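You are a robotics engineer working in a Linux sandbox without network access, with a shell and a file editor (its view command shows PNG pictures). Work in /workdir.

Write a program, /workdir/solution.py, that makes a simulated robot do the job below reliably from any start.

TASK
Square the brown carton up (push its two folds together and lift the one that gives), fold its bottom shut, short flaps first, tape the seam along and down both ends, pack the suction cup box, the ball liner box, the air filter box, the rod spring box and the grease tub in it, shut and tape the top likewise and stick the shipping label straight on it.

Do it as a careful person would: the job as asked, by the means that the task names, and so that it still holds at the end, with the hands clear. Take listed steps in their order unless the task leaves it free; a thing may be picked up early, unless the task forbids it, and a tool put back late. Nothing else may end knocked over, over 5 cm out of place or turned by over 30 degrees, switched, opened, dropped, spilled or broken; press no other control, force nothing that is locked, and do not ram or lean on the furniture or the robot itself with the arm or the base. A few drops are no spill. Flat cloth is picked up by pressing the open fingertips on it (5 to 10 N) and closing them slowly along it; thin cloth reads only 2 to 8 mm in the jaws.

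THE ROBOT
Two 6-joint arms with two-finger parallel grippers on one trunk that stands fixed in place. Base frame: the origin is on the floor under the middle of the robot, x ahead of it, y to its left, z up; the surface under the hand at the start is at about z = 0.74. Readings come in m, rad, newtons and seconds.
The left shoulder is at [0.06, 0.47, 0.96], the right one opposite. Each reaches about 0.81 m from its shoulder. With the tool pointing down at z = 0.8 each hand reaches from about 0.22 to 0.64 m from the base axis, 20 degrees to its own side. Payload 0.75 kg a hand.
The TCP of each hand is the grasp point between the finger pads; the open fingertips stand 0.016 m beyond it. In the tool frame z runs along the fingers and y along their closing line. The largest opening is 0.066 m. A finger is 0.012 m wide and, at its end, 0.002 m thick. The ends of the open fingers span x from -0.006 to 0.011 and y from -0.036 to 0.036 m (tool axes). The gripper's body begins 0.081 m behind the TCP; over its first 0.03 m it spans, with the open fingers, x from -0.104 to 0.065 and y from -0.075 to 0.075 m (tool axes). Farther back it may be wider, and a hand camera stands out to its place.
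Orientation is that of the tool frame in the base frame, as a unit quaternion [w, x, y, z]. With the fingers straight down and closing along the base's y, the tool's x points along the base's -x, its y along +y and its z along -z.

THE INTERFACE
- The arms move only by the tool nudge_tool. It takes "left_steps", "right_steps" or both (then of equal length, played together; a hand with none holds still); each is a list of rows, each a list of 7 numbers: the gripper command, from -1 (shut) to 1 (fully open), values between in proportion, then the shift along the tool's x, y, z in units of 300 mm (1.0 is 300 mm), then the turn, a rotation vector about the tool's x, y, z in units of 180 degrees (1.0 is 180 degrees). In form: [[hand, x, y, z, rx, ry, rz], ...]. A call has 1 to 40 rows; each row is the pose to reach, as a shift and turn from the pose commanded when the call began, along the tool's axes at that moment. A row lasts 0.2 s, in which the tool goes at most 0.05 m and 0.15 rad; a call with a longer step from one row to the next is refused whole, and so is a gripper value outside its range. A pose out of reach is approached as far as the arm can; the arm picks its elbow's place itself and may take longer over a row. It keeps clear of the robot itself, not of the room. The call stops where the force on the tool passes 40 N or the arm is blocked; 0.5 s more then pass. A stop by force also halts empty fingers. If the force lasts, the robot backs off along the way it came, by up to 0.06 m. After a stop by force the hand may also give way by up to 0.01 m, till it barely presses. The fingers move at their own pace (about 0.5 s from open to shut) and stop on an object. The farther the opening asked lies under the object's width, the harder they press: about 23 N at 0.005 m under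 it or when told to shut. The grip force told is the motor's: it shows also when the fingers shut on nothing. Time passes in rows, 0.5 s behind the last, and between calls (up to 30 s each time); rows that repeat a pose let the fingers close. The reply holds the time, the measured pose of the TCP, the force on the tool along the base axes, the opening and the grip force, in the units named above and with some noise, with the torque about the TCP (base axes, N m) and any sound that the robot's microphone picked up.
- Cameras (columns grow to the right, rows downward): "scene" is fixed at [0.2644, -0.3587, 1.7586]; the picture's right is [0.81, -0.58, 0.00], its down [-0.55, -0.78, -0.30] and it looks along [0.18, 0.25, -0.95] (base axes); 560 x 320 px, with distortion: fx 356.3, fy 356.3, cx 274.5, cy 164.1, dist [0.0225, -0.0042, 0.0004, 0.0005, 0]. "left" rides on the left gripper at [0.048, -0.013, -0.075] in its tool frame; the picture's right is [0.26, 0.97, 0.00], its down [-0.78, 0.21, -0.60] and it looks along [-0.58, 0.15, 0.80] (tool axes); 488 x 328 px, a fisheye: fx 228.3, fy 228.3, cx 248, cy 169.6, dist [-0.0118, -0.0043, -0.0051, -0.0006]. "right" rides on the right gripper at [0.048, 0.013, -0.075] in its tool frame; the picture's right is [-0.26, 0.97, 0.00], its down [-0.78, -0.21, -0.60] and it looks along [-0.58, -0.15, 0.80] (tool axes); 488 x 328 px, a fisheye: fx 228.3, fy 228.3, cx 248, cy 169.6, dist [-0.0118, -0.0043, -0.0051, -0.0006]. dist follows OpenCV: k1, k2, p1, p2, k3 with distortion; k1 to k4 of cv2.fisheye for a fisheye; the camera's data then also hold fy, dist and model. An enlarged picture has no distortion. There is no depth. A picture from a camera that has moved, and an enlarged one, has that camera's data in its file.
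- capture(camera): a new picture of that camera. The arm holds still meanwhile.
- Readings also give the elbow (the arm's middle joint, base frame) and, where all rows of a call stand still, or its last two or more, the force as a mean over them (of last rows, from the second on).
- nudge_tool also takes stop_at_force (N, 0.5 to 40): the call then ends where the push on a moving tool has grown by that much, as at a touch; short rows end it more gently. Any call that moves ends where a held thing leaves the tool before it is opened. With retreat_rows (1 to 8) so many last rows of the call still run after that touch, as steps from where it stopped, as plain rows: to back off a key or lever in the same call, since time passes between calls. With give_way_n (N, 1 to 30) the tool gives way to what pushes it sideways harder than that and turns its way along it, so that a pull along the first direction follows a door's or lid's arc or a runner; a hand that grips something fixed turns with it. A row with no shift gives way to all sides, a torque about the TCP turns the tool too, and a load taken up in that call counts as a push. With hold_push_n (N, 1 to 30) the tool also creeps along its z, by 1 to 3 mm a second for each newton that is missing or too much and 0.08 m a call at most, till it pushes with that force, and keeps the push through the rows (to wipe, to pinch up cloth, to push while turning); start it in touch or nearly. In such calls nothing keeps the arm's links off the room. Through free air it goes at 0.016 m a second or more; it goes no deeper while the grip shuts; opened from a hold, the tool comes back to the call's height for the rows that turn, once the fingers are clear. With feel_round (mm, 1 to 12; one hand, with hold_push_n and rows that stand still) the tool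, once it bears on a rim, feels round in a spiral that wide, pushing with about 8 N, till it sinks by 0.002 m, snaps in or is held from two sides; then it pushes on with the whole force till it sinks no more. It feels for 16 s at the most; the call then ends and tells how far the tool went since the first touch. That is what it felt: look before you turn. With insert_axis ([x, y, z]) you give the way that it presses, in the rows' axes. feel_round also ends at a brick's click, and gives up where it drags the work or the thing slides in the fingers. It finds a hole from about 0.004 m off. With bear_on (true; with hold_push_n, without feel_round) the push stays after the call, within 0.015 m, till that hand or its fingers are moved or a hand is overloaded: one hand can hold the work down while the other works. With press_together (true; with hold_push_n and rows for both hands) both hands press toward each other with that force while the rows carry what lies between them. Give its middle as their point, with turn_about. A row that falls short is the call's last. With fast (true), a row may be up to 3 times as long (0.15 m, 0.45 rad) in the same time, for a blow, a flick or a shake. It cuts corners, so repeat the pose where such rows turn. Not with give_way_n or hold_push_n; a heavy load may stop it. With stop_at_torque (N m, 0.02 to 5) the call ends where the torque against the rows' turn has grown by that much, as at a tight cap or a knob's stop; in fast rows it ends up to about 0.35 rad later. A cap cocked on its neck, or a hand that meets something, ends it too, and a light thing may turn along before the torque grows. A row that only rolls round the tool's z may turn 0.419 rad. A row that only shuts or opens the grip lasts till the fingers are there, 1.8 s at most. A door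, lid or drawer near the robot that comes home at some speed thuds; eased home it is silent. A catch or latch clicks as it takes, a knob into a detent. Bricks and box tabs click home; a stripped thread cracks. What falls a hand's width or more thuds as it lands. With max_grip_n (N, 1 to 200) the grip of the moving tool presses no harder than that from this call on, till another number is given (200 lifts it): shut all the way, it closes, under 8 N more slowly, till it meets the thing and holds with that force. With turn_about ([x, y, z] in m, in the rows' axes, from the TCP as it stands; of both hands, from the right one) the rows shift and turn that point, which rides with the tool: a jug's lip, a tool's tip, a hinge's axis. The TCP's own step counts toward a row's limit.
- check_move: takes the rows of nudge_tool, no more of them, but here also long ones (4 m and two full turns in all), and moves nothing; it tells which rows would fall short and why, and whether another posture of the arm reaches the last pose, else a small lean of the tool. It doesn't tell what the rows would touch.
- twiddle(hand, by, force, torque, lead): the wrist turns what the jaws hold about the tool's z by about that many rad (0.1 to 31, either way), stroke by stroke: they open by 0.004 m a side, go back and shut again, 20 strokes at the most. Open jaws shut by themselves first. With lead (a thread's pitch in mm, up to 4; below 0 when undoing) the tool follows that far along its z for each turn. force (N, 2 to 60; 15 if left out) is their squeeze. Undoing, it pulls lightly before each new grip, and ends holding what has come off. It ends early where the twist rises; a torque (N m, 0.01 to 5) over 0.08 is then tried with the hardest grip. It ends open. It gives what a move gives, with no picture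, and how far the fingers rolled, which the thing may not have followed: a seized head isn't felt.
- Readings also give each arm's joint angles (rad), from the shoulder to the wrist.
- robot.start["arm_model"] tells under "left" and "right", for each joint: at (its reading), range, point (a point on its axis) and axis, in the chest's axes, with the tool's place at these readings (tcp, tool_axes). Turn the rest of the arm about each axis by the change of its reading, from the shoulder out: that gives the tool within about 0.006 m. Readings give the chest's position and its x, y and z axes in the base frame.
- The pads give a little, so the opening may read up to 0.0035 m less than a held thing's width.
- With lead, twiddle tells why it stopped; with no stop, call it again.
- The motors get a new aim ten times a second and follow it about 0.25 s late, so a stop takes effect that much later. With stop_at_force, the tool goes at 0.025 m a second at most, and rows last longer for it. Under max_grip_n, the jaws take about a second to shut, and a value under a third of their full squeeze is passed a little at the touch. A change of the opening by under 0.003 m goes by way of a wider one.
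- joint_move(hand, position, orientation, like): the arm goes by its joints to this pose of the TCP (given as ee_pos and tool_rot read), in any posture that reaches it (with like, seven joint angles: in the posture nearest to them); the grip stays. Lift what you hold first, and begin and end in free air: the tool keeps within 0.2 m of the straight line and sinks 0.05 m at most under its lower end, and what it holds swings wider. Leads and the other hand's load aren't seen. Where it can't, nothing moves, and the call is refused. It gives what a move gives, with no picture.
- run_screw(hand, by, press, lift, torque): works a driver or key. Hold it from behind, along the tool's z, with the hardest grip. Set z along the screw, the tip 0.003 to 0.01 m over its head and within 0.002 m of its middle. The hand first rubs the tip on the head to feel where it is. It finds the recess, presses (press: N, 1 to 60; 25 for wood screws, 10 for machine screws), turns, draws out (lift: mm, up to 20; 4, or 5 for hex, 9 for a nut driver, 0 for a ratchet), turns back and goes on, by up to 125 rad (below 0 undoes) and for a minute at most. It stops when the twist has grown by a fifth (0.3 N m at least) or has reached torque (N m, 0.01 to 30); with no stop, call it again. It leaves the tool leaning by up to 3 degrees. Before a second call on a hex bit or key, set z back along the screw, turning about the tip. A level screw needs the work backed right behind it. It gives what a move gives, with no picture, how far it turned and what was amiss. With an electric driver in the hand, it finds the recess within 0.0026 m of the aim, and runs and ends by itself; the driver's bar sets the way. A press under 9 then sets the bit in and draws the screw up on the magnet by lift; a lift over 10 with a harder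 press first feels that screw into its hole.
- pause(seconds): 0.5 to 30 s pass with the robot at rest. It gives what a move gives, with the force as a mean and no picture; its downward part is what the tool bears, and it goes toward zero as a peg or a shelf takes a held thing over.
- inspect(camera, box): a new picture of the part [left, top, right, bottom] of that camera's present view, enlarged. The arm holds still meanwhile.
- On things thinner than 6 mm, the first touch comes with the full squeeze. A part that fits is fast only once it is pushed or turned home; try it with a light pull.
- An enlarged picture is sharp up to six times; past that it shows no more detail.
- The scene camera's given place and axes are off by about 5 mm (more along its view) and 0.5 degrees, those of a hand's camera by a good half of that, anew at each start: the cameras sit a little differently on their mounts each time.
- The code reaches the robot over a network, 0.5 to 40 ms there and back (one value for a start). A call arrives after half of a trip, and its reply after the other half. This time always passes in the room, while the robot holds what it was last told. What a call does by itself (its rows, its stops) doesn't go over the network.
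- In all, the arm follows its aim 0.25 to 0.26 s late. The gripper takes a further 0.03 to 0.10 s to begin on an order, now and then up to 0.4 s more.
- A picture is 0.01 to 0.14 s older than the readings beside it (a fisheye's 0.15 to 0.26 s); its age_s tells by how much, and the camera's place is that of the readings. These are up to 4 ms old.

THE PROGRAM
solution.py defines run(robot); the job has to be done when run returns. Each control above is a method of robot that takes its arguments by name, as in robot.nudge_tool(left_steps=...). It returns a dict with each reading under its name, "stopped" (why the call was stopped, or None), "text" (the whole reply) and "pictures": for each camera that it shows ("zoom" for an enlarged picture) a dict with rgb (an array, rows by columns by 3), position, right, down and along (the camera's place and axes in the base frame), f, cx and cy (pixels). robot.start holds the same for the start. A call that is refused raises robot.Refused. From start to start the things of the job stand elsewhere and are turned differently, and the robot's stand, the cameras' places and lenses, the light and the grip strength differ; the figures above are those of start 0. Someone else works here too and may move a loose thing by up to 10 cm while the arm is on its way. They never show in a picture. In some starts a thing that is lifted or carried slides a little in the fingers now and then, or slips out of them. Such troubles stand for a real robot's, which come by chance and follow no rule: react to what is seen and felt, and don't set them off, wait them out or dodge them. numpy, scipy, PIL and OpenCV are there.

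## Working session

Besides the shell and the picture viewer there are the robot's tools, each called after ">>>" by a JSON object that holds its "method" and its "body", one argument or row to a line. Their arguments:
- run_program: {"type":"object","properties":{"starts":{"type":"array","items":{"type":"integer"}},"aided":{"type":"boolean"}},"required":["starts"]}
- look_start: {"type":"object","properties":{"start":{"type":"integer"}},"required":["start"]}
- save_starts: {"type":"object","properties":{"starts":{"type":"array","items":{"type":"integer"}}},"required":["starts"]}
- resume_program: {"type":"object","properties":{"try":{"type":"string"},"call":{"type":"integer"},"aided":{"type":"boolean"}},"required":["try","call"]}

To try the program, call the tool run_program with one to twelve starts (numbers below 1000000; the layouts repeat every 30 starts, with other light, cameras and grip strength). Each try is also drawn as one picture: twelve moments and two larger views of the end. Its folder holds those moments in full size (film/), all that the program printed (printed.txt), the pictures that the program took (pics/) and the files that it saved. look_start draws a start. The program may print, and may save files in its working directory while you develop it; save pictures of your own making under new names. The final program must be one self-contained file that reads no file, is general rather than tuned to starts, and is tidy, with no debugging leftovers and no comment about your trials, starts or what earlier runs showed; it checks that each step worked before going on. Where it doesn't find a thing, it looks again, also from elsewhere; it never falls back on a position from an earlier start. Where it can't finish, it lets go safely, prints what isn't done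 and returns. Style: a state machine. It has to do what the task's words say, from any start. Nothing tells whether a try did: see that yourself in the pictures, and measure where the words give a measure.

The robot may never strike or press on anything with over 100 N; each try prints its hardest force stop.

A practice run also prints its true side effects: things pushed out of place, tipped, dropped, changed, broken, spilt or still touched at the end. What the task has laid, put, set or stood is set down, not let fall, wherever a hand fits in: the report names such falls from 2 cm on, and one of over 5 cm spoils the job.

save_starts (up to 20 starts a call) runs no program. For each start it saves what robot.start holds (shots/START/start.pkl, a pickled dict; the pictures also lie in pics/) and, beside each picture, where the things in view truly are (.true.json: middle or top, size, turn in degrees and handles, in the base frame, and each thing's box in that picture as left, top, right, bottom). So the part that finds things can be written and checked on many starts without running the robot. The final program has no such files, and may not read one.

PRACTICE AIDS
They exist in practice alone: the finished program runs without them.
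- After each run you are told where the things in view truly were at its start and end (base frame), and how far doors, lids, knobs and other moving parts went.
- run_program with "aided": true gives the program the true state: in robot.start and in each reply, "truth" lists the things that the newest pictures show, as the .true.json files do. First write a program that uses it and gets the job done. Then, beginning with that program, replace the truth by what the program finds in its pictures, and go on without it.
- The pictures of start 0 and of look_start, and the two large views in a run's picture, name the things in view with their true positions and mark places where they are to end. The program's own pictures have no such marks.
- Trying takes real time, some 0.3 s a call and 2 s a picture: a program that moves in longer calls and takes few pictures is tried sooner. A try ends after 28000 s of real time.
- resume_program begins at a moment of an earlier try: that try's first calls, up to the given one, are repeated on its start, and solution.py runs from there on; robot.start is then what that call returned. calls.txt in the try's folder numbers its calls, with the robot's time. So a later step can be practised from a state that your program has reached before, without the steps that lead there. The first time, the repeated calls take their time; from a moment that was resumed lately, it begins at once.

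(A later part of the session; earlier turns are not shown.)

```bash
cd /workdir; cat f/f_bench.py
```

```text
# ---------------------------------------------------------------- the bench: what is where, and how to look and to get about

PARKS = {'left': [(0.33, 0.36, 1.05), (0.25, 0.62, 1.02)],
         'right': [(0.33, -0.46, 1.08), (0.2, -0.47, 1.08), (0.17, -0.3, 1.05), (0.06, -0.27, 1.05), (0.06, -0.16, 1.05)]}
WORK_AREA = block((0.27, 0.74), (-0.56, 0.26), (TABLE, TABLE + 0.06))


def outline_of(boxes):
    return np.vstack([skin(box, 0.06) for box in boxes])


class Bench:
    def __init__(self, robot):
        self.arms = Arms(robot)
        self.camera = np.eye(3), np.zeros(3)
        self.view = Picture(robot.start['pictures']['scene'], *self.camera)
        self.near, self.left, self.room = fit_room(self.shown(robot.start['pictures']['scene']))
        self.goods, self.gun, self.label, self.tube, self.carton = {}, None, None, None, None
        self.extra = [block((0.25, 0.75), (-0.66, 0.3), (TABLE, 0.82))]

    # ---- getting about

    def obstacles(self, but=None):
        boxes = self.room + self.extra + [box for good, box in self.goods.items() if good != but]
        if self.gun and but != 'gun':
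            boxes += placed(GUN_BOXES, *self.gun)
        if self.label:
            boxes += placed([FEEDER], *self.label[:2])
        if self.tube:
            boxes += self.tube.boxes()
        return boxes + (self.carton.bulk() if self.carton else [])

    def posture(self, hand, keys, bend=0):
        """The best posture from which the hand can follow the keys, with the wrist bent a given way if told, and its ease."""
        arm, found = self.arms[hand], []
        for q in arm.kin.postures(*keys[0][:2]):
            if q[4] * bend >= 0 and (way := arm.follow(keys, q)):
                ease = min(map(arm.kin.ease, way))
                found.append((ease + 0.1 * (q[4] > 0), q, ease))
        return max(found, key=lambda item: item[0])[1:] if found else (None, -1)

    def reaches(self, strokes):
        return all(self.posture(hand, keys)[1] > 0 for hand in HANDS if (keys := keys_of(strokes, hand)))

    def go(self, hand, posture):
        arm = self.arms[hand]
        for q in self.arms.route(hand, posture, self.obstacles()):
            gently = arm.load and min(q[4], arm.aim[4]) > 0.2
            (self.arms.glide if gently else self.arms.swing)(hand, q)

    def approach(self, strokes, **bends):
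        """Bring the named hands to where their strokes begin."""
        postures = {hand: self.posture(hand, keys_of(strokes, hand), bend)[0] for hand, bend in bends.items()}
        for hand, posture in postures.items():
            if posture is None:
                raise Trouble(f'the work is out of the {hand} hand\'s reach')
        for hand, posture in postures.items():
            other = OTHER[hand]
            if other in bends and Solids(self.arms[other].boxes()).gap(self.arms[hand].points(posture)) < 0.02:
                self.go(other, self.parks(other)[0])
            self.go(hand, posture)

    def play(self, strokes):
        for speed, ways, hold in strokes:
            self.arms.move(speed, 0.5, hold, **ways)

    def perform(self, strokes, **bends):
        self.approach(strokes, **bends)
        self.play(strokes)

    def parks(self, hand):
        """Postures that keep an arm out of the way, the handiest first."""
        arm, found = self.arms[hand], []
        for place in np.array(PARKS[hand]):
            back = (arm.kin.shoulder - place) * FLAT
            q = max(arm.kin.postures(place, leaning(back, 10, back)), key=lambda q: q[4])
            if not found or Solids(self.room).gap(arm.points(q)) > 0.025:
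                found.append(q)
        return found

    def touch(self, hand, key):
        """Lower the hand through a key till the table stops it; the height of its lowest point there."""
        arm = self.arms[hand]
        self.arms.move(**{hand: raised(key, 0.018)}, hold=1)
        free, weight = arm.lag[2], arm.force[2]
        for depth in np.arange(0.001, 0.03, 0.004):
            self.arms.move(0.03, hold=1, **{hand: raised(key, -depth)})
            if arm.lag[2] - free > 0.006 or arm.force[2] - weight > 11:
                return hand_points(*arm.pose, arm.width)[:, 2].min() + 0.0005
        raise Trouble('the table is not where it was thought to be')

    # ---- looking

    def shown(self, data, masked=True):
        return Picture(data, *self.camera, [box for hand in HANDS if masked for box in self.arms[hand].boxes(bare=True)])

    def enlarged(self, points, margin):
        """What the scene camera shows round these points."""
        uv, shape = self.view.project(points), V(1.75, 1)
        half = (np.ptp(uv, axis=0) / 2 + margin * self.view.focal / norm(points.mean(0) - self.view.eye)) / shape
        half = min(max(half.max(), 27), (self.view.size / shape).min() / 2) * shape
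        middle = np.clip((uv.min(0) + uv.max(0)) / 2, half, self.view.size - half)
        box = np.r_[middle - half, middle + half].round().astype(int).tolist()
        return self.arms.robot.inspect(camera='scene', box=box)['pictures']['zoom']

    def hidden(self, hand, points, posture=None):
        return Solids(self.arms[hand].boxes(posture)).hide(points, self.view.eye, 0.01).mean()

    def look(self, points, margin=0.02, free=HANDS, allowed=0.03):
        """A picture of these points, with the free hands out of the way."""
        for hand in free:
            if (now := self.hidden(hand, points)) > allowed:
                share, n = min((max(self.hidden(hand, points, q), allowed), n) for n, q in enumerate(self.parks(hand)))
                if share < now:
                    self.go(hand, self.parks(hand)[n])
        return self.shown(self.enlarged(points, margin))

    def seek(self, name, fit, boxes, free=HANDS, allowed=0.03):
        """Find a thing where it was last, else with a wider and freer view, else anywhere on the table."""
        points = outline_of(boxes)
        for attempt in range(2 if boxes[0] is WORK_AREA else 0, 3):
            if attempt == 2:
                points = outline_of([WORK_AREA])
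            if (found := fit(self.look(points, (0.035, 0.12, 0.04)[attempt], free, 0 if attempt else allowed), attempt)) is not None:
                return found
        raise Trouble(f'the {name} is not to be seen')

    def find_good(self, good, free=HANDS):
        self.goods[good] = self.seek(good.name, lambda picture, _: fit_good(picture, good), [self.goods.get(good, WORK_AREA)], free)

    def find_goods(self):
        picture = self.look(outline_of(list(self.goods.values()) or [block((0.28, 0.62), (self.left - 0.36, self.left), (TABLE, 0.78))]))
        for good in GOODS:
            if box := fit_good(picture, good):
                self.goods[good] = box
            else:
                self.find_good(good)

    def find_gun(self, free=HANDS):
        boxes = placed(GUN_BOXES, *self.gun) if self.gun else [WORK_AREA]
        self.gun = self.seek('tape gun', lambda picture, _: fit_gun(picture), boxes, free)

    def find_label(self):
        self.label = self.seek('label', lambda picture, _: fit_label(picture), [self.label or WORK_AREA])

    def find_flat(self):
        def fit(picture, attempt):
            if self.tube and not attempt:
                return fit_flat(picture, self.tube.middle, 0.03, self.tube.yaw + np.arange(-8, 9, 2))
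            return fit_flat(picture, V(0.43, self.left - 0.45, 0), 0.16, range(-135, -44, 2))

        self.tube = self.seek('flat carton', fit, self.tube.boxes() if self.tube else [WORK_AREA])

    def find_tube(self):
        self.tube = self.seek('opened carton', lambda picture, _: fit_tube(picture, self.tube), self.tube.boxes(), allowed=0.1)

    def find_carton(self, free=HANDS, **flaps):
        def fit(picture, attempt):
            return fit_carton(picture, self.carton, flaps, (0.035, 0.09, 0.12)[attempt], (14, 24, 36)[attempt])

        self.carton = self.seek('carton', fit, self.carton.boxes(), free, 0.1)

    def has_moved(self, hand, tint, shape):
        """Whether the camera on a hand that hovers over a thing shows it off its place."""
        data = self.arms.robot.capture(camera=hand)['pictures'][hand]
        (p0, R0), (p1, R1) = self.arms[hand].read_pose, self.arms[hand].pose
        picture = Picture(data, R1 @ R0.T, p1 + R1 @ R0.T @ (data['position'] - p0) - data['position'])
        uv = picture.project(shape)
        inside = np.vstack([uv.mean(0) + share * (uv - uv.mean(0)) for share in (0.3, 0.5, 0.7)])
        seen = sample(picture.free * (1 - picture.tint('dark')), inside) > 0.5
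        return seen.mean() > 0.3 and sample(picture.tint(tint), inside)[seen].mean() < 0.8

    # ---- learning the errors of the camera and of the joints

    def showing_postures(self, hand, count=8):
        """Varied postures in which the scene camera sees both fingertips, in a short order."""
        arm, solids, chance = self.arms[hand], Solids(self.obstacles()), np.random.default_rng(1)
        found, sideways = [], (-0.12, 0.16) if hand == 'left' else (-0.42, 0)
        for _ in range(600):
            point = V(chance.uniform(0.34, 0.56), chance.uniform(*sideways), 0.815 + 0.15 * (len(found) % 2) * chance.random())
            toward = heading(bearing(arm.kin.shoulder - point) + chance.uniform(-80, 80))
            p, R = tip_at(point, leaning(toward, chance.uniform(25, 65), toward) @ rotz(chance.choice([0, 180]) + chance.uniform(-60, 60)))
            q = min(arm.kin.postures(p, R), key=lambda q: abs(q[3]), default=None)
            tips = point + np.array([V(0, s * 0.034, -z) for s in (1, -1) for z in (0, 0.02)]) @ R.T
            if q is None or arm.kin.ease(q) < 0.1 or solids.gap(arm.points(q)) < 0.03:
                continue
            uv = self.view.project(point)
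            if (uv > 30).all() and (uv < self.view.size - 30).all() and \
                    not Solids(placed(PALM, p, R) + arm.boxes(q)[-2:]).hide(tips, self.view.eye, 0.012).any():
                found.append(q)
            if len(found) == count:
                break
        order = [arm.aim]
        while found:
            found.sort(key=lambda q: -np.abs(q - order[-1]).sum())
            order.append(found.pop())
        return order[1:]

    def touching_keys(self, hand):
        """Two free spots on the table, far apart, that the hand reaches."""
        kin, found = self.arms[hand].kin, []
        solids = Solids([box for box in self.obstacles() if box is not self.room[1]])
        for x, y in itertools.product(np.arange(self.near + 0.05, 0.68, 0.02), self.left - np.arange(0.03, 0.75, 0.02)):
            toward = (kin.shoulder - V(x, y, 0)) * FLAT
            if 0.3 < norm(toward) < 0.68 and (room := solids.gap(V(x, y, TABLE + 0.005)[None])) > 0.03:
                key = tip_at(V(x, y, TABLE), leaning(toward, np.interp(norm(toward), (0.5, 0.68), (5, 40)), toward), 0)
                found.append((min(room, 0.06), key))
        found = [key for _, key in sorted(found, key=lambda item: -item[0])[:150]
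                 if solids.gap(hand_points(*key)) > 0.022 and self.posture(hand, [raised(key, 0.1), raised(key, -0.02)], 1)[1] > 0.05]
        return found[:1] + sorted(found[1:], key=lambda key: -norm(key[0] - found[0][0]))[:1]

    def learn(self, shots, touches, reach):
        """Fit the errors to the fingertips in these pictures and to the touches; how well that fits."""
        sights = []
        for hand, angles, width, picture in shots:
            picture.place(*self.camera)
            pose = self.arms[hand].kin.pose(angles + self.arms[hand].offsets)
            sights.append((hand, angles, picture, find_fingers(picture, *pose, width, reach)))
        errors, misfit = solve_errors(self.arms, sights, touches)
        self.camera = rmat(errors[:3]), errors[3:6]
        self.view.place(*self.camera)
        for hand, offsets in zip(HANDS, errors[6:].reshape(2, 6)):
            arm = self.arms[hand]
            arm.aim, arm.offsets = arm.aim + offsets - arm.offsets, offsets
        return misfit

    # ---- handling the goods

    def grasps(self, hand, good, box, solids, options):
        """The options by which the hand can take a good from above, the best first, with their merits."""
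        arm, found = self.arms[hand], []
        for grasp in options:
            key = good_key(box, grasp)
            low, high = (max(arm.kin.postures(*raised(key, up)), key=lambda q: q[4], default=None) for up in (0, 0.07))
            if low is None or high is None or min(low[4], high[4]) < 0 or np.abs(low - high).max() > 0.9:
                continue
            if (ease := min(arm.kin.ease(low), arm.kin.ease(high))) > 0:
                gap = min(solids.gap(arm.points(q, opening_for(good))) for q in (low, (low + high) / 2, high))
                if gap > 0.003:
                    found.append((50 * min(gap, 0.012) + ease - abs(grasp.lean) / 100 - abs(grasp.roll) / 30, grasp))
        return sorted(found, reverse=True)

    def take(self, hand, good, grasp):
        arm, box = self.arms[hand], self.goods[good]
        key = (*good_key(box, grasp), opening_for(good))
        self.approach([stroke(0, **{hand: [raised(key, 0.07), key]})], **{hand: 1})
        self.arms.move(**{hand: raised(key, 0.04)}, hold=1)
        if self.has_moved(hand, good.tint, good_shape(good, box)):
            raise Trouble(f'the {good.name} has been moved')
        self.arms.settle(hand)
        self.arms.move(0.05, hold=1, **{hand: key})
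        if arm.lag[2] > 0.006:
            raise Trouble(f'a finger came down on the {good.name}')
        self.arms.grip(hand, 0)
        self.check_held(hand, good)
        p, R = arm.goal
        arm.load = [Box((box.centre - p) @ R, R.T @ box.axes, box.half)]
        del self.goods[good]
        self.arms.move(0.1, **{hand: raised(key[:2], 0.07)})
        self.check_held(hand, good)

    def check_held(self, hand, good):
        if abs(self.arms[hand].width + 0.002 - good.size[1] / 1000) > 0.006:
            self.arms[hand].load = []
            raise Trouble(f'the {good.name} is not in the {hand} hand')

    def put(self, hand, good, key, height, opening):
        """Carry a good to a height over a key, set it down there and leave it."""
        self.approach([stroke(0, **{hand: [raised(key, height), key]})], **{hand: 1})
        self.check_held(hand, good)
        self.arms.move(**{hand: raised(key, min(height, 0.09))}, hold=1)
        self.arms.settle(hand)
        self.play([stroke(0.08, **{hand: raised(key, 0.02)}), stroke(0.03, 1, **{hand: key})])
        self.check_held(hand, good)
        self.arms.grip(hand, opening, 3)
        self.arms[hand].load = []
        self.arms.move(0.1, **{hand: raised(key, height)})

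    def free_spots(self, good, solids):
        """Places on the table with room for a good, the roomiest first."""
        spots = [(min(solids.gap(V(x, y, TABLE + 0.02)[None]), 0.07), x, y)
                 for x in np.arange(self.near + 0.055, 0.68, 0.025) for y in self.left - np.arange(0.045, 0.72, 0.025)]
        return [(room, x, y) for room, x, y in sorted(spots, reverse=True) if room > good.size[0] / 2000 + 0.018]

    def plan_shift(self, good, hands, taken, merit):
        """A hand, a grasp and the best free place to move a good to, clear of the boxes that are taken; or None."""
        box, things = self.goods[good], self.obstacles(but=good)
        solids = Solids(things)
        spots = self.free_spots(good, Solids([thing for thing in things if thing is not self.room[1]] + taken))
        ways = sorted(((value, hand, grasp) for hand in hands
                       for value, grasp in self.grasps(hand, good, box, solids, any_grasp(good))), reverse=True)
        tried, found = set(), []
        for _, hand, grasp in ways:
            if (hand, grasp.lean) in tried or found or len(tried) > 8:
                continue
            tried.add((hand, grasp.lean))
            for room, x, y in spots:
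                reach = [norm((self.arms[name].kin.shoulder - V(x, y, 0)) * FLAT) for name in (hand, 'right')]
                if reach[0] > 0.6 + 0.19 * sind(abs(grasp.lean)) or len(found) > 12 or (hands == ['left'] and reach[1] > 0.67):
                    continue
                for yaw in range(0, 360, 30):
                    goal = good_box(good, x, y, yaw)
                    if (way := self.grasps(hand, good, goal, solids, [grasp])) and (value := merit(good, goal)) is not None:
                        found.append((min(value, way[0][0]) + 10 * room, (hand, grasp, goal)))
        return max(found, key=lambda item: item[0])[1] if found else None

    def shift(self, good, hand, grasp, goal):
        self.take(hand, good, grasp)
        self.put(hand, good, raised(good_key(goal, grasp), -0.001), 0.07, opening_for(good))
        self.goods[good] = goal


def opening_for(good):
    return min(OPEN, good.size[1] / 1000 + 0.02)


def turns_of(good):
    return range(0, 360, 30 if good == TUB else 90 if good.size[0] == good.size[1] else 180)


def packing_grasps(good):
    return [Grasp(turn, good.slot[3], 0) for turn in turns_of(good)]


def relay_grasps(good):
    return [grasp for grasp in any_grasp(good) if abs(grasp.lean) <= 42 and abs(grasp.roll) <= 12]


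def any_grasp(good):
    return [Grasp(turn, lean, roll) for turn in turns_of(good) for lean in (0, 15, -15, 30, -30, -42, -52)
            for roll in ((0,) if good == TUB else (0, 12, -12, 22, -22))]
```

```bash
cd /workdir; cat f/g_job.py
```

```text
# ---------------------------------------------------------------- the job, as a state machine

class Job(Bench):
    """Each state looks at what it works on, does its part, checks it and names the next state."""

    TRIES = 4

    def __init__(self, robot):
        super().__init__(robot)
        self.shots, self.flat_goal, self.packed = [], None, []
        self.turned, self.seat, self.gun_place = False, None, None

    def run(self, state='survey'):
        failures = Counter()
        for _ in range(150):
            try:
                state = getattr(self, state)()
            except Trouble as trouble:
                print(f'{state}: {trouble}')
                stage = state, self.turned, len(self.packed)
                failures[stage] += 1
                self.let_go()
                if failures[stage] >= self.TRIES:
                    break
                state = self.AFTER_TROUBLE.get(state, state)
            if state == 'done':
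                print('The carton is packed, taped and labelled.')
                return
        print(f'Not done: the job stopped at "{state}" on the carton\'s {"top" if self.turned else "bottom"}.')

    AFTER_TROUBLE = {'slide_flat': 'make_room', 'square_up': 'make_room', 'tape': 'fold_long', 'lay_label': 'take_label'}

    def let_go(self):
        """Put down the gun, free both hands and take them out of the way."""
        for hand in HANDS:
            arm = self.arms[hand]
            for _ in range(2):
                try:
                    if hand == 'right' and self.seat:
                        self.arms.move(0.06, right=raised(arm.goal, 0.04))
                        self.put_gun_back()
                    arm.load = []
                    if arm.goal[0][2] < 1.02:
                        self.arms.grip(hand, min(OPEN, max(arm.opening, arm.width + 0.012)), 3)
                        p, R = arm.goal
                        back = p - 0.04 * R[:, 2] + 0.01 * UP
                        self.arms.move(0.06, **{hand: [(back, R), (back + 0.05 * UP, R)]})
                except Trouble as trouble:
                    print(f'letting go: {trouble}')
                try:
                    self.go(hand, self.parks(hand)[0])
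                    break
                except Trouble as trouble:
                    print(f'letting go: {trouble}')

    # ---- where the carton is worked on

    def standing_place(self):
        return Carton(max(0.41, self.near + 0.11), -0.115, 102, 0, 0, 0, 0, 0, Carton.ON_FLAPS)

    def closing_place(self, top):
        return self.standing_place()._replace(x=0.43 if top else max(0.4, self.near + 0.09), y=-0.135, yaw=144 if top else 147)

    def packing_place(self):
        return Carton(max(0.41, self.near + 0.1), -0.155, 128, 0, 0, 0, 0, 0, Carton.ON_BOTTOM)

    # ---- states

    def survey(self):
        self.near, self.left, self.room = fit_room(self.look(outline_of([WORK_AREA]), 1, allowed=0))
        self.find_goods()
        self.find_label()
        self.find_gun()
        self.find_flat()
        self.extra = [block((0.25, 0.7), (-0.5, 0.3), (TABLE, 0.77))]
        return 'show_fingers'

    def show_fingers(self):
        self.shots = []
        for hand in HANDS:
            arm = self.arms[hand]
            for posture in self.showing_postures(hand):
                self.go(hand, posture)
                self.arms.grip(hand, OPEN, 1)
                self.shots.append((hand, arm.angles, arm.width, self.shown(self.enlarged(arm.tip[None], 0.075), masked=False)))
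            self.go(hand, self.parks(hand)[0])
        self.learn(self.shots, [], 0.022)
        if self.learn(self.shots, [], 0.003) > 0.002:
            raise Trouble('the fingertips do not show where the joints put them')
        self.extra = []
        return 'touch_table'

    def touch_table(self):
        self.find_goods()
        self.find_flat()
        touches = []
        for hand in HANDS:
            for key in self.touching_keys(hand):
                self.perform([stroke(0.12, **{hand: [raised(key, 0.1), raised(key, 0.03)]})], **{hand: 1})
                self.touch(hand, key)
                touches.append((hand, self.arms[hand].angles))
                self.arms.move(**{hand: raised(key, 0.1)})
            self.go(hand, self.parks(hand)[0])
        self.learn(self.shots, touches, 0.002)
        self.shots = []
        return 'make_room'

    def make_room(self):
        """Choose where to open the carton, and move the goods that would be in the way or out of reach later on."""
        self.find_goods()
        self.find_gun()
        self.find_flat()
        packing = self.packing_place()._replace(left=SPREAD_REST, right=SPREAD_REST)
        later = [Box(place.centre + UP * TABLE, rotz(place.yaw), V(HALF_LENGTH + 0.02, half, 0.05))
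                 for place, half in ((self.standing_place(), HALF_WIDTH + 0.02), (self.closing_place(False), HALF_WIDTH + 0.035),
                                     (packing, HALF_WIDTH + 0.075))]
        self.flat_goal, swept = self.place_to_open(later)
        for _ in range(2 * len(GOODS)):
            def merit(good, box):
                others = self.room + placed([FEEDER], *self.label[:2]) + packing.bulk() + [
                    place for other, place in self.goods.items() if other != good]
                ways = self.grasps('right', good, box, Solids(others), packing_grasps(good)) or \
                    self.grasps('left', good, box, Solids(others), relay_grasps(good))
                return ways[0][0] if ways else None

            solids = Solids(swept + later)
            amiss = [good for good, box in self.goods.items() if solids.gap(good_shape(good, box)) < 0 or merit(good, box) is None]
            if not amiss:
                return 'slide_flat'
            self.shift_one(amiss, swept + later, merit)
            self.find_goods()
        raise Trouble('the goods are still in the way')

    def shift_one(self, goods, taken, merit):
        for good in goods:
            if way := self.plan_shift(good, HANDS, taken, merit):
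                return self.shift(good, *way)
        raise Trouble(f'there is no way to move the {goods[0].name}')

    def place_to_open(self, later):
        """The place for the flat carton that needs the least moving of it and of the goods, and the room that it sweeps."""
        flat, gun = self.tube, Solids(placed(GUN_BOXES, *self.gun))
        fixed = Solids(self.room[2:] + placed([FEEDER], *self.label[:2]) + placed(GUN_BOXES, *self.gun))
        shapes = [shape for good, box in self.goods.items() if Solids(later).gap(shape := good_shape(good, box)) > 0]

        def slab(tube, margin):
            return Box(tube.middle, rotz(tube.yaw), FLAT_HALF + V(margin, margin, 0.03))

        def sweep(goal):
            way = [slab(mix(flat, goal, share), 0.008) for share in (0.5, 1)] if goal != flat else []
            return way + [Box(goal.fold - goal.along * 0.02, rotz(goal.yaw), V(0.042, 0.066, 0.05))]

        def rim(tube):
            return skin(slab(tube, 0)._replace(half=FLAT_HALF * FLAT), 0.04) + UP * 0.004

        options = []
        for (dx, dy), turn in itertools.product(grid(0.12, 0.015), range(-45, 46, 5)):
            yaw = flat.yaw + turn
            goal = Tube(*(flat.middle + V(dx, dy, 0) - heading(yaw) * norm((flat.middle - flat.fold) * FLAT))[:2].tolist(), yaw, flat.angle)
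            if math.hypot(dx, dy) < 0.001 and not turn:
                options.append((-0.4, flat))
            elif -105 < yaw < -60 and min(goal.x, (goal.fold + goal.along * 0.4)[0]) > self.near + 0.07:
                options.append((10 * math.hypot(dx, dy) + abs(turn) / 40, goal))
        found, room = [], min(0.006, fixed.gap(rim(flat)))
        for cost, goal in sorted(options):
            if found and cost > min(found)[0]:
                break
            margin = 0.004 if goal == flat or self.flat_goal else 0.012
            if self.strength(goal) < 18.5 + 100 * margin or gun.gap(hand_points(*beside_folds(goal, 0)[1][:3])) < margin or \
                    min(fixed.gap(rim(mix(flat, goal, share))) for share in (0.5, 1)) < room - 1e-6:
                continue
            solids = Solids(sweep(goal))
            cost += sum(solids.gap(shape) < 0 for shape in shapes)
            if found and cost > min(found)[0]:
                continue
            tube = opened(goal)
            works = [[together(0, [beside_folds(goal, 0)])] + raising_walls(goal), standing(tube, self.standing_place())]
            works += [dragging(flat, goal, self.arms.shoulders)] if goal != flat else []
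            if all(map(self.reaches, works)):
                found.append((cost, goal))
        if not found:
            raise Trouble('there is no place to open the carton')
        return min(found)[1], sweep(min(found)[1])

    def slide_flat(self):
        if self.flat_goal == self.tube:
            return 'square_up'
        self.perform(dragging(self.tube, self.flat_goal, self.arms.shoulders), left=0, right=0)
        self.tube = self.flat_goal
        return 'make_room'

    def strength(self, flat):
        return min(self.arms[hand].strength(key[0], flat.along) for hand, key in zip(HANDS, beside_folds(flat, 0)))

    def square_up(self):
        flat, arms = self.tube, self.arms
        start = [together(0.12, [beside_folds(flat, 0.1), beside_folds(flat, 0.03)])]
        self.approach(start + [together(0, [squeezing(flat, (0, 0), 0, 0)])] + raising_walls(flat), left=0, right=0)
        self.play(start)
        floors = []
        for hand, key in zip(HANDS, beside_folds(flat, 0)):
            self.touch(hand, key)
            floors.append(arms[hand].tip[2] - TABLE)
            arms.move(0.03, **{hand: raised(key, floors[-1] + 0.001)})
        if max(map(abs, floors)) > 0.006:
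            raise Trouble('a finger came down on the carton')
        self.play([stroke(0.02, left=fold_key(flat, 'left', -0.016, floors[0] - 0.002, press=5)),
                   together(0.02, [squeezing(flat, floors, 8, 0)], 2)])
        span = norm(arms.left.tip - arms.right.tip)
        self.play([together(0.03, [squeezing(flat, floors, 9, 0.045)])])
        for push in np.linspace(10, min(self.strength(flat), 25), 4)[1:]:
            self.play([together(0.02, [squeezing(flat, floors, push, 0.045)], 3)])
            if norm(arms.left.tip - arms.right.tip) < span - 0.004:
                break
        else:
            self.play([together(0.03, [squeezing(flat, floors, 7, 0.045), squeezing(flat, floors, 7, 0.004), beside_folds(flat, 0.005)])])
            raise Trouble('the fold did not give')
        self.play(raising_walls(flat, floors))
        self.tube = opened(flat)
        return 'stand_up'

    def stand_up(self):
        self.find_tube()
        goal = self.standing_place()._replace(skew=self.tube.angle - 90)
        strokes = standing(self.tube, goal)
        self.approach(strokes, left=0, right=0)
        self.play(strokes)
        self.tube, self.carton = None, goal
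        return 'fold_short'

    def align(self, goal):
        """Slide the standing carton to a place."""
        for _ in range(3):
            if norm(self.carton.centre - goal.centre) < 0.014 and abs(self.carton.yaw - goal.yaw) < 4:
                return
            self.perform(pulling(self.carton, goal), right=1)
            self.carton = mix(self.carton, self.carton._replace(x=goal.x, y=goal.y, yaw=goal.yaw), 1)
            self.find_carton(left=(-40, 20), right=(-40, 20))

    def fold_short(self):
        self.find_carton(left=(-40, 20), right=(-40, 20))
        if not self.reaches(folding_short(self.carton)):
            self.align(self.standing_place())
        self.perform(folding_short(self.carton), left=0, right=0)
        self.carton = self.carton._replace(near=SHORT_REST, far=SHORT_REST, skew=self.carton.skew / 3)
        self.find_carton(near=(0, 76), far=(0, 76))
        if min(self.carton.near, self.carton.far) < 45:
            raise Trouble('a short flap did not stay folded')
        return 'fold_long'

    def fold_long(self):
        self.find_carton(left=(-40, 56), right=(-40, 56))
        self.align(self.closing_place(self.turned))
        carton = self.carton
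        self.perform(folding_left(carton) + folding_right(carton), right=1, left=-1)
        self.carton = carton._replace(near=90, far=90, left=90, right=90)
        self.find_carton(free=['left'])
        self.perform(straddling(self.carton), left=1)
        self.arms.move(0.1, right=[flap_press(carton, 0, 0.04, OPEN), flap_press(carton, -0.1, 0.1, OPEN)])
        return 'take_gun'

    def take_gun(self):
        self.find_gun(free=['right'])
        arm, (p, R) = self.arms.right, self.gun
        waist = bearing(PICKED.tool(p, R)[0] - arm.kin.shoulder)
        twist, middle = max(0, waist + 9 - bearing(R[:, 0])), p + R @ V(PICKED.along, 0.035, 0)
        self.gun_place = place = middle + rotz(twist) @ (p - middle), rotz(twist) @ R
        key = (*gun_arc(place, 0, 0), 0.055)
        lift = [gun_arc(place, angle, angle / 4) for angle in range(10, 61, 10)]
        self.approach([stroke(0, right=[raised(key, 0.1), key, *lift])], right=1)
        self.arms.move(right=raised(key, 0.045), hold=1)
        if self.has_moved('right', 'red', p + GUN_LOOKS[0][1] @ R.T):
            raise Trouble('the tape gun has been moved')
        self.arms.settle('right')
        self.arms.move(0.04, right=key, hold=1)
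        self.arms.settle('right')
        self.arms.grip('right', 0)
        self.check_gun()
        self.gun, self.seat = None, DROOPED
        self.arms.move(0.08, right=lift)
        arm.load = placed(GUN_BOXES, *self.seat.gun(np.zeros(3), np.eye(3)))
        self.arms.glide('right', arm.aim - V(0, 0.2, 0, 0, 0, 0))
        self.check_gun()
        return 'tape'

    def check_gun(self):
        if not 0.017 < self.arms.right.width < 0.026:
            self.seat, self.arms.right.load = None, []
            raise Trouble('the tape gun is not in the hand')

    def measure_seat(self):
        """Show the gun to the scene camera, to learn how it sits in the hand."""
        arm, options = self.arms.right, []
        solids = Solids(self.obstacles() + self.arms.left.boxes())
        for x, y, z, yaw, lean in itertools.product((0.44, 0.52), (-0.44, -0.36, -0.28), (0.9, 0.97), (130, 160), (30, 50, 70)):
            p, R = gun_upright(V(x, y, z), heading(yaw), lean)
            q = self.posture('right', [self.seat.tool(p, R)], 1)[0]
            if q is not None and arm.kin.ease(q) > 0.1 and solids.gap(arm.points(q)) > 0.03:
                points = p + np.vstack([shape for _, shape in GUN_LOOKS]) @ R.T
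                uv = self.view.project(points)
                hidden = Solids(arm.boxes(q, bare=True) + self.arms.left.boxes()).hide(points, self.view.eye, 0.005)
                lost = (hidden | (uv < 5).any(1) | (uv > self.view.size - 5).any(1)).mean()
                options.append((lost - 0.3 * unit(self.view.eye - p) @ R[:, 2], tuple(q)))
        for _, q in sorted(options)[:2]:
            self.go('right', V(*q))
            self.arms.grip('right', 0, 2)
            picture = self.shown(self.enlarged(outline_of(placed(GUN_BOXES, *self.seat.gun(*arm.pose))), 0.03))
            if seat := fit_seat(picture, arm.pose):
                self.seat = seat
                arm.load = placed(GUN_BOXES, *seat.gun(np.zeros(3), np.eye(3)))
                return
        raise Trouble('the tape gun is not to be seen in the hand')

    def tape(self):
        self.measure_seat()
        self.find_carton(free=[])
        carton = self.carton
        far, top, near = taping(carton, self.seat)
        self.approach(far + top + near, right=1)
        self.arms.settle('right')
        self.arms.heard.clear()
        self.play(far)
        p, R = self.arms.left.goal
        self.arms.move(0.08, left=[(p + UP * 0.05, R), (p + UP * 0.08 + carton.along * 0.05 + carton.across * 0.12, R)])
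        self.perform(steadying(carton), left=1)
        self.play(top + near)
        self.check_gun()
        self.arms.move(0.08, left=raised(self.arms.left.goal, 0.1))
        self.put_gun_back()
        if self.arms.heard.count('rip') < 6:
            raise Trouble('the tape did not run off the roll')
        return 'take_label' if self.turned else 'turn_over'

    def put_gun_back(self):
        lower = [gun_arc(self.gun_place, angle, max(0, angle - 40) / 2) for angle in (55, 45, 40, 30, 20, 10, 5, 0)]
        self.approach([stroke(0, right=[raised(lower[0], 0.06), *lower])], right=1)
        self.arms.move(0.06, right=lower, hold=1)
        self.arms.grip('right', 0.05)
        self.gun, self.seat, self.arms.right.load = self.gun_place, None, []
        self.arms.move(right=raised(lower[-1], 0.12))

    def turn_over(self):
        self.find_carton()
        goal = self.packing_place()._replace(skew=-self.carton.skew)
        self.perform(turning_over(self.carton, goal), left=0, right=0)
        self.carton, self.turned = goal, True
        return 'spread'

    def spread(self):
        self.find_carton(left=(-70, 20), right=(-70, 20))
        self.perform(spreading(self.carton), left=0, right=0)
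        self.carton = self.carton._replace(left=SPREAD_REST, right=SPREAD_REST)
        self.find_carton(left=(-76, 0), right=(-76, 0))
        if max(self.carton.left, self.carton.right) > -40:
            raise Trouble('a long flap did not stay out')
        return 'pack'

    def pack(self):
        """Put the next good in its slot; the left hand first brings over one that the right hand cannot take."""
        def ways(good, box):
            return self.grasps('right', good, box, Solids(self.obstacles(but=good)), packing_grasps(good))

        good = GOODS[len(self.packed)]
        for _ in range(3):
            self.find_good(good)
            if found := ways(good, self.goods[good]):
                break
            way = self.plan_shift(good, ['left'], [], lambda good, box: (ways(good, box) or [[None]])[0][0])
            if not way:
                raise Trouble(f'there is no way to bring the {good.name} over')
            self.shift(good, *way)
            self.go('left', self.parks('left')[0])
        else:
            raise Trouble(f'the {good.name} is still out of reach')
        self.find_carton(free=['left'])
        x, y, turn, lean, roll = good.slot
        place = self.carton.centre + rotz(self.carton.yaw) @ V(x, y, 0) / 1000
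        slot = good_box(good, *place[:2], self.carton.yaw, TABLE + 0.011 + abs(sind(roll)) * good.size[1] / 2000)
        key = good_key(slot, Grasp(turn, lean, roll))
        self.take('right', good, found[0][1])
        self.put('right', good, key, 0.985 - key[0][2], min(OPEN, good.size[1] / 1000 + 0.008))
        self.packed.append(good)
        return 'pack' if len(self.packed) < len(GOODS) else 'gather'

    def gather(self):
        self.find_carton()
        self.perform(gathering(self.carton), left=0, right=0)
        self.carton = self.carton._replace(left=-12, right=-12)
        self.find_carton(left=(-70, 20), right=(-70, 20))
        if min(self.carton.left, self.carton.right) < -36:
            raise Trouble('a long flap is still out')
        return 'fold_short'

    def take_label(self):
        self.find_carton()
        self.find_label()
        strokes = peeling(self.label)
        self.approach(strokes, left=-1)
        self.play(strokes[:1])
        self.arms.settle('left')
        self.play(strokes[1:])
        return 'lay_label'

    def lay_label(self):
        laying, dabbing = labelling(self.carton)
        self.approach(laying + dabbing, left=-1)
        self.play(laying[:1])
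        self.arms.settle('left')
        self.play(laying[1:])
        self.perform(dabbing, right=1)
        for hand in HANDS:
            self.go(hand, self.parks(hand)[0])
        return 'done'


def run(robot):
    cv2.setNumThreads(1)
    Job(robot).run()
```

```bash
cd /workdir; cat f/z_dev.py; cat tmp/t3.py; cat tmp/ck.py; cat tmp/off.py; cat dev/b.sh tmp/st.sh tmp/sub.py
```

```text
# ---------------------------------------------------------------- development only
import pickle, os, sys, glob, builtins, time, base64, zlib, traceback
np.set_printoptions(precision=3, suppress=True, linewidth=200)
CK = None
STOP = None
LIMIT = 2400
class Rec:
    def __init__(s, robot):
        s._r = robot; s.start = robot.start; s.Refused = robot.Refused; s.n = 0; s.last = robot.start; s.truth = {}; s.now = {}; s.said = {}
        s.f = open('log.pkl', 'wb'); pickle.dump(('start', {}, robot.start), s.f); s.f.flush()
    def changes(s):
        out = []
        c, yaw, _ = true_carton(s.now); w = s.now.get('brown carton'); items = {}
        if c is not None: items['C'] = (V(*c, yaw), V(.002, .002, .003, 1.5))
        elif w: items['W'] = (V(*w['centre'], w['yaw'], w['tilt']), V(.002, .002, .003, 1.5, 3))
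        for n, t in s.now.items():
            if n.startswith('brown carton ') and 'now' in t:
                k = n.split()[2][0] + n.split()[3][0]
                if k not in ('rw', 'bw'): items[k] = (V(t['now']), 2)
            elif not n.startswith('brown') and 'centre' in t and 'tilt' in t:
                items[n.split()[-2 if 'gun' not in n else -1][:4].upper()] = (V(*t['centre'], t['yaw'] * ('tub' not in n), t['tilt']), V(.004, .004, .004, 5, 5))
        for k, (v, tol) in items.items():
            if k not in s.said or len(s.said[k]) != len(v) or (np.abs(v - s.said[k]) > tol).any():
                s.said[k] = v; out.append(k + (f'{v[0]:.0f}' if len(v) == 1 else mm(v[:3]) + '/'.join(f'{a:.0f}' for a in v[3:])))
        return '>> ' + ' '.join(sorted(out)) if out else ''
    def __getattr__(s, name):
        def call(**k):
            r = getattr(s._r, name)(**k)
            s.n += 1
            if 'clock' in r: s.last = r
            if name in ('inspect', 'capture'): s.truth = {t['name']: t for t in r.get('truth') or []}
            s.now = {t['name']: t for t in r.get('truth') or []}
            keep = dict(r)
            if name not in ('inspect', 'capture'): keep.pop('pictures', None)
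            pickle.dump((name, k, keep), s.f); s.f.flush()
            return r
        return call
def quiet(limit=2100):
    import threading
    sys.stdout = open('out.txt', 'w', buffering=1)
    def bark(): print('WATCHDOG'); os._exit(1)
    t = threading.Timer(limit, bark); t.daemon = True; t.start()
def enc(x):
    if isinstance(x, tuple) and hasattr(x, '_fields'): return ('@', type(x).__name__, [enc(v) for v in x])
    if isinstance(x, dict): return ('@', 'dict', [(enc(k), enc(v)) for k, v in x.items()])
    if isinstance(x, (list, tuple)): return type(x)(enc(v) for v in x)
    return x
def dec(x):
    if isinstance(x, tuple) and len(x) == 3 and isinstance(x[0], str) and x[0] == '@':
        if x[1] == 'dict': return {dec(k): dec(v) for k, v in x[2]}
        if x[1] == 'Good': return [g for g in GOODS if g.name == x[2][0]][0]
        return globals()[x[1]](*[dec(v) for v in x[2]])
    if isinstance(x, (list, tuple)): return type(x)(dec(v) for v in x)
    return x
def mm(v): return '(' + ' '.join(f'{1000 * a:.0f}' for a in v) + ')'
def true_carton(T):
    th = {n[13:]: t for n, t in T.items() if n.startswith('brown carton ')}
    flaps = ' '.join(f"{n.split()[0][0]}{n.split()[1][0]}{t['now']:.0f}" for n, t in th.items() if 'now' in t)
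    c = yaw = None
    if 'inside' in th: c, yaw = V(*th['inside']['top']), th['inside']['yaw'] % 180
    for end in ('top', 'bottom'):
        for a, b, d in (('front', 'back', 90), ('left', 'right', 0)):
            if c is None and f'{a} {end} flap' in th and f'{b} {end} flap' in th:
                p, q = V(*th[f'{a} {end} flap']['pivot']), V(*th[f'{b} {end} flap']['pivot'])
                c, yaw = (p + q) / 2, (bearing(th[f'{a} {end} flap']['axis']) + 90 - d) % 180
    return c, yaw, flaps
class DevArms(Arms):
    def note(s, what, hands, n):
        print(f'  {s.robot.n} {what}', ' | '.join(f'{h[0].upper()} {mm(s[h].tip)} lag{mm(s[h].lag)} F{mm(s[h].force / 1000)} w{s[h].width * 1000:.0f}' for h in hands), *s.heard[n:], s.robot.changes())
    def move(s, speed=0.12, turn=0.6, hold=0, **ways):
        n = len(s.heard)
        try: super().move(speed, turn, hold, **ways)
        finally: s.note('m', ways, n)
    def swing(s, hand, posture, step=1.5):
        n = len(s.heard)
        if step < 1.5: print('  DECLINED', step, s[hand].aim, posture)
        try: super().swing(hand, posture, step)
        finally: s.note('s', [hand], n)
class Dev(Job):
    def __init__(s, robot, ck):
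        if not ck:
            globals()['Arms'], old = DevArms, Arms
            super().__init__(robot); globals()['Arms'] = old
            s.first = {k: robot.start[k] for k in robot.start if k not in ('pictures', 'truth', 'text')}
            s.first['pictures'] = {'scene': dict(robot.start['pictures']['scene'], rgb=robot.start['pictures']['scene']['rgb'] * 0)}
            return
        now, robot.start = robot.start, ck['first']
        super().__init__.__func__ and None
        s.arms = DevArms(robot); robot.start = now; robot.n = ck['n']
        s.__dict__.update(dec(ck['job'])); s.first = ck['first']
        s.view = Picture(s.first['pictures']['scene'], *s.camera); s.shots = []
        for h in HANDS: s.arms[h].__dict__.update(dec(ck[h]))
        for k, v in getattr(Dev, 'DEFAULTS', {}).items(): s.__dict__.setdefault(k, v)
    def save(s, state):
        ck = dict(first=s.first, n=s.arms.robot.n, state=state, job=enc({k: v for k, v in s.__dict__.items() if k not in ('arms', 'view', 'shots', 'first')}),
                  **{h: enc({k: v for k, v in s.arms[h].__dict__.items() if k != 'kin'}) for h in HANDS})
        open(f'ck_{s.arms.robot.n}.bin', 'wb').write(zlib.compress(pickle.dumps(ck)))
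    def seek(s, name, *a, **k):
        t0 = time.process_time(); n0 = s.arms.robot.n
        f = super().seek(name, *a, **k); T = s.arms.robot.truth; say = ''
        if name == 'carton':
            c, yaw, flaps = true_carton(T)
            say = f'{mm(f[:2])} yaw {f.yaw:.0f} skew {f.skew:.0f} flaps {np.round(f[4:8])}' + (f' ERR {mm(f.centre[:2] - c[:2])} {wrap(f.yaw - yaw, 180):.1f}' if c is not None else '') + ' true ' + flaps
        elif name in ('flat carton', 'opened carton'):
            c, yaw, flaps = true_carton(T); w = T.get('brown carton'); say = f'{mm(f[:2])} yaw {f.yaw:.1f} angle {f.angle:.0f}'
            if w: say += f" ERR {mm((f.fold + f.along * (CARD / 2 + HALF_LENGTH) - w['centre'])[:2])} {wrap(f.yaw - w['yaw'], 180):.1f}"
            elif c is not None: say += f' ERR~ {wrap(f.yaw - yaw, 180):.1f}'
            say += ' true ' + flaps
        elif name == 'tape gun':
            t = T.get('red tape gun'); roll = f[0] + f[1] @ ROLL; say = f'{mm(roll)} yaw {bearing(f[1][:, 0]):.1f}'
            if t: say += f" ERR {mm((roll - t['centre'] - rotz(t['yaw']) @ V(0.0345, 0.0077, 0))[:2])} {wrap(bearing(f[1][:, 0]) - t['yaw'], 180):.1f} tilt {t['tilt']}"
        else:
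            t = T.get('shipping label' if name == 'label' else name); say = f'{mm(f.centre)} yaw {bearing(f.axes[:, 0]):.0f}'
            if t: say += f" ERR {mm(f.centre - t['centre'])} {wrap(bearing(f.axes[:, 0]) - t['yaw'], 90):.0f} tilt {t['tilt']}"
        print(f'  {s.arms.robot.n} SEE {name} {say} q {QUAL[-1] if QUAL else 0:.2f} cpu {time.process_time() - t0:.1f}'); QUAL.clear()
        return f
    def find_goods(s):
        super().find_goods(); T = s.arms.robot.truth
        print(f'  {s.arms.robot.n} SEE goods', ' '.join(f"{g.tint}{mm(b.centre[:2])}" + (f"E{mm((b.centre - T[g.name]['centre'])[:2])}" if g.name in T else '') for g, b in s.goods.items()))
    def learn(s, *a):
        m = super().learn(*a)
        print(f'  LEARN {m * 1000:.2f} cam', np.degrees(rvec(s.camera[0])).round(2), mm(s.camera[1]), *[np.degrees(s.arms[h].offsets).round(1) for h in HANDS]); return m
    def has_moved(s, *a):
        m = super().has_moved(*a); print(f'  {s.arms.robot.n} has_moved', m); return m
    def shift(s, good, hand, grasp, goal):
        print('  SHIFT', good.name, hand, grasp, mm(goal.centre)); super().shift(good, hand, grasp, goal)
    def measure_seat(s):
        super().measure_seat(); print('  SEAT', s.seat, s.arms.robot.truth.get('red tape gun'))
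QUAL = []
_refine = refine
def refine(*a, **k):
    r = _refine(*a, **k); QUAL.append(float(r[1])); QUAL.sort(); return r
def staged(name, f):
    def g(s):
        r = s.arms.robot
        print(f'== {r.n} {name} t={r.last.get("clock", 0):.0f} cpu={time.process_time():.0f}'); s.save(name)
        if STOP and STOP(s, name): return 'done'
        return f(s)
    return g
def run(robot):
    cv2.setNumThreads(1); quiet(LIMIT)
    for nm in [n for n, f in vars(Job).items() if n in STATES]: setattr(Dev, nm, staged(nm, getattr(Dev, nm)))
    ck = CK and pickle.loads(zlib.decompress(base64.b64decode(CK)))
    try:
        job = Dev(Rec(robot), ck)
        job.run(*([START or ck['state']] if ck else []))
        print(f'== {job.arms.robot.n} end t={job.arms.robot.last.get("clock", 0):.0f} cpu={time.process_time():.0f}')
        job.arms.robot.inspect(camera='scene', box=[0, 0, *job.view.size.astype(int).tolist()])
        print('TRUE', true_carton(job.arms.robot.truth))
    except Exception: traceback.print_exc(file=sys.stdout)
START = None
STATES = 'survey show_fingers touch_table make_room slide_flat square_up stand_up fold_short fold_long take_gun tape turn_over spread pack gather take_label lay_label'.split()
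from off import *
ring=np.array([heading(a) for a in range(0,360,4)])
def rims(P,p,R):
    eye=(P.eye-p)@R-ROLL; pts=[];runs=[]
    for z in (-0.024,0.0245):
        shown=(ring@eye>0.055)|((eye[2]-z)*z>0)
        pts.append(ROLL+0.055*ring[shown]+UP*z); runs.append(np.cross(UP,ring[shown]))
    side=np.argsort(np.abs(ring@eye-0.055))
    a=bearing(eye); 
    for s in (1,-1):
        h=heading(a+s*math.degrees(math.acos(0.055/norm(eye*FLAT))))
        pts.append(ROLL+0.055*h+np.linspace(-0.022,0.022,12)[:,None]*UP); runs.append(np.tile(UP,(12,1)))
    return p+np.vstack(pts)@R.T,np.vstack(runs)@R.T
ims=[]
for call in (221,225):
    J,L=restore('067_start9',call); P=zoom(J,L,call); P2=zoom(J,L,call,False); tool=J.arms.right.pose; T=truth(L,call)['red tape gun']
    def parts(x,blur=1.5):
        p,R=Seat(*x).gun(*tool)
        return P2.support(*rims(P,p,R),blur).mean(), P2.match('red',p+GUN_LOOKS[2][1]@R.T)[0], P2.match('tape',p+GUN_LOOKS[3][1]@R.T)[0]
    def score(x): return sum(parts(x))
    st=max((V(d,a,c) for d in range(30,71,2) for a in (-0.203,-0.195,-0.187) for c in (-0.009,-0.003,0.003,0.009)),key=score)
    b=climb(score,st,V(0.5,0.001,0.001)); p,R=Seat(*b).gun(*tool)
    print(st,b,parts(b), p+R@(ROLL-V(0.0345,0.0077,0))-T['centre'], bearing(R[:,0])-T['yaw'])
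    ims.append(draw(P,rims(P,p,R)[0],P.outline(p+GUN_LOOKS[2][1]@R.T)[0],scale=1.3))
cv2.imwrite('a.png',np.hstack(ims))
"""ck.py RUN_START CALL [python lines] -> builds solution.py to resume"""
import sys,glob,base64,os
d=glob.glob(f'/workdir/runs/{sys.argv[1]}')[0]
open('/workdir/dev/ck.py','w').write(f"CK = {base64.b64encode(open(f'{d}/ck_{sys.argv[2]}.bin','rb').read())!r}\n"+'\n'.join(sys.argv[3:])+'\n')
os.system('/workdir/dev/b.sh dev/ck.py')
"""offline: J,L=restore('067_start9', call) gives a Dev job with the readings of that call"""
import sys,os,glob,pickle,zlib
os.environ['OMP_NUM_THREADS']=os.environ['OPENBLAS_NUM_THREADS']='1'
src=''.join(open(f).read() for f in sorted(glob.glob('/workdir/f/[a-z]_*.py')))
exec(compile(src,'all','exec'),globals())
from util import load
_logs={}
class Stub:
    start=None; truth={}; n=0; now={}
def restore(run,call):
    d=glob.glob(f'/workdir/runs/{run}')[0]
    if d not in _logs: _logs[d]=load(d)
    L=_logs[d]; n=max(k for k in (int(os.path.basename(f)[3:-4]) for f in glob.glob(d+'/ck_*.bin')) if k<=call)
    ck=pickle.loads(zlib.decompress(open(f'{d}/ck_{n}.bin','rb').read()))
    J=Dev(Stub(),ck); J.state=ck['state']; base=ck['n']-(n if os.path.exists(d+'/ck_0.bin') else 0)
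    first=min(int(os.path.basename(f)[3:-4]) for f in glob.glob(d+'/ck_*.bin')); L=[None]*first+L
    for k in range(call,max(first-1,call-30),-1):
        if 'left_ee_pos' in L[k][2]:
            for h in HANDS: J.arms[h].read(L[k][2]); J.arms[h].aim=J.arms[h].angles+J.arms[h].offsets
            break
    return J,L
def zoom(J,L,call,masked=True): return J.shown(L[call][2]['pictures']['zoom'],masked)
def truth(L,call): return {t['name']:t for t in L[call][2].get('truth') or []}
def draw(P,*pointsets,scale=1.5):
    im=cv2.resize(P.data['rgb'][...,::-1].copy(),None,fx=scale,fy=scale)
    for pts,c in zip(pointsets,[(255,0,255),(255,255,0),(0,255,0),(0,255,255)]*3):
        uv=pts if pts.shape[1]==2 else P.project(pts)
        for u in uv*scale: cv2.circle(im,tuple(int(round(a)) for a in u),1,c,-1)
    return im
#!/bin/bash
# build the development solution.py from f/ plus the given files
cd /workdir; cat f/[a-y]_*.py f/z_dev.py "$@" > solution.py; python3 -m py_compile solution.py && echo built
#!/bin/bash
# st.sh RUN : the states and troubles of each start of a run
for d in /workdir/runs/$1_*; do echo "# $(basename $d): $(grep -E '^== ' $d/out.txt | awk '{printf "%s:%s ", $2, $3}' | sed 's/survey.*touch_table//; s/make_room/room/g; s/slide_flat/sl/g; s/fold_//g') $(grep -E '^== ' $d/out.txt | tail -1 | cut -d' ' -f4-)"; grep -vE '^(==|  |TRUE)' $d/out.txt | cut -c1-${2:-170} | uniq | head -${3:-12}; done
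def sub(f,a,b):
    f='/workdir/f/'+[x for x in __import__('os').listdir('/workdir/f') if x.startswith(f)][0]
    s=open(f).read(); assert s.count(a)==1,(f,s.count(a),a); open(f,'w').write(s.replace(a,b))
```

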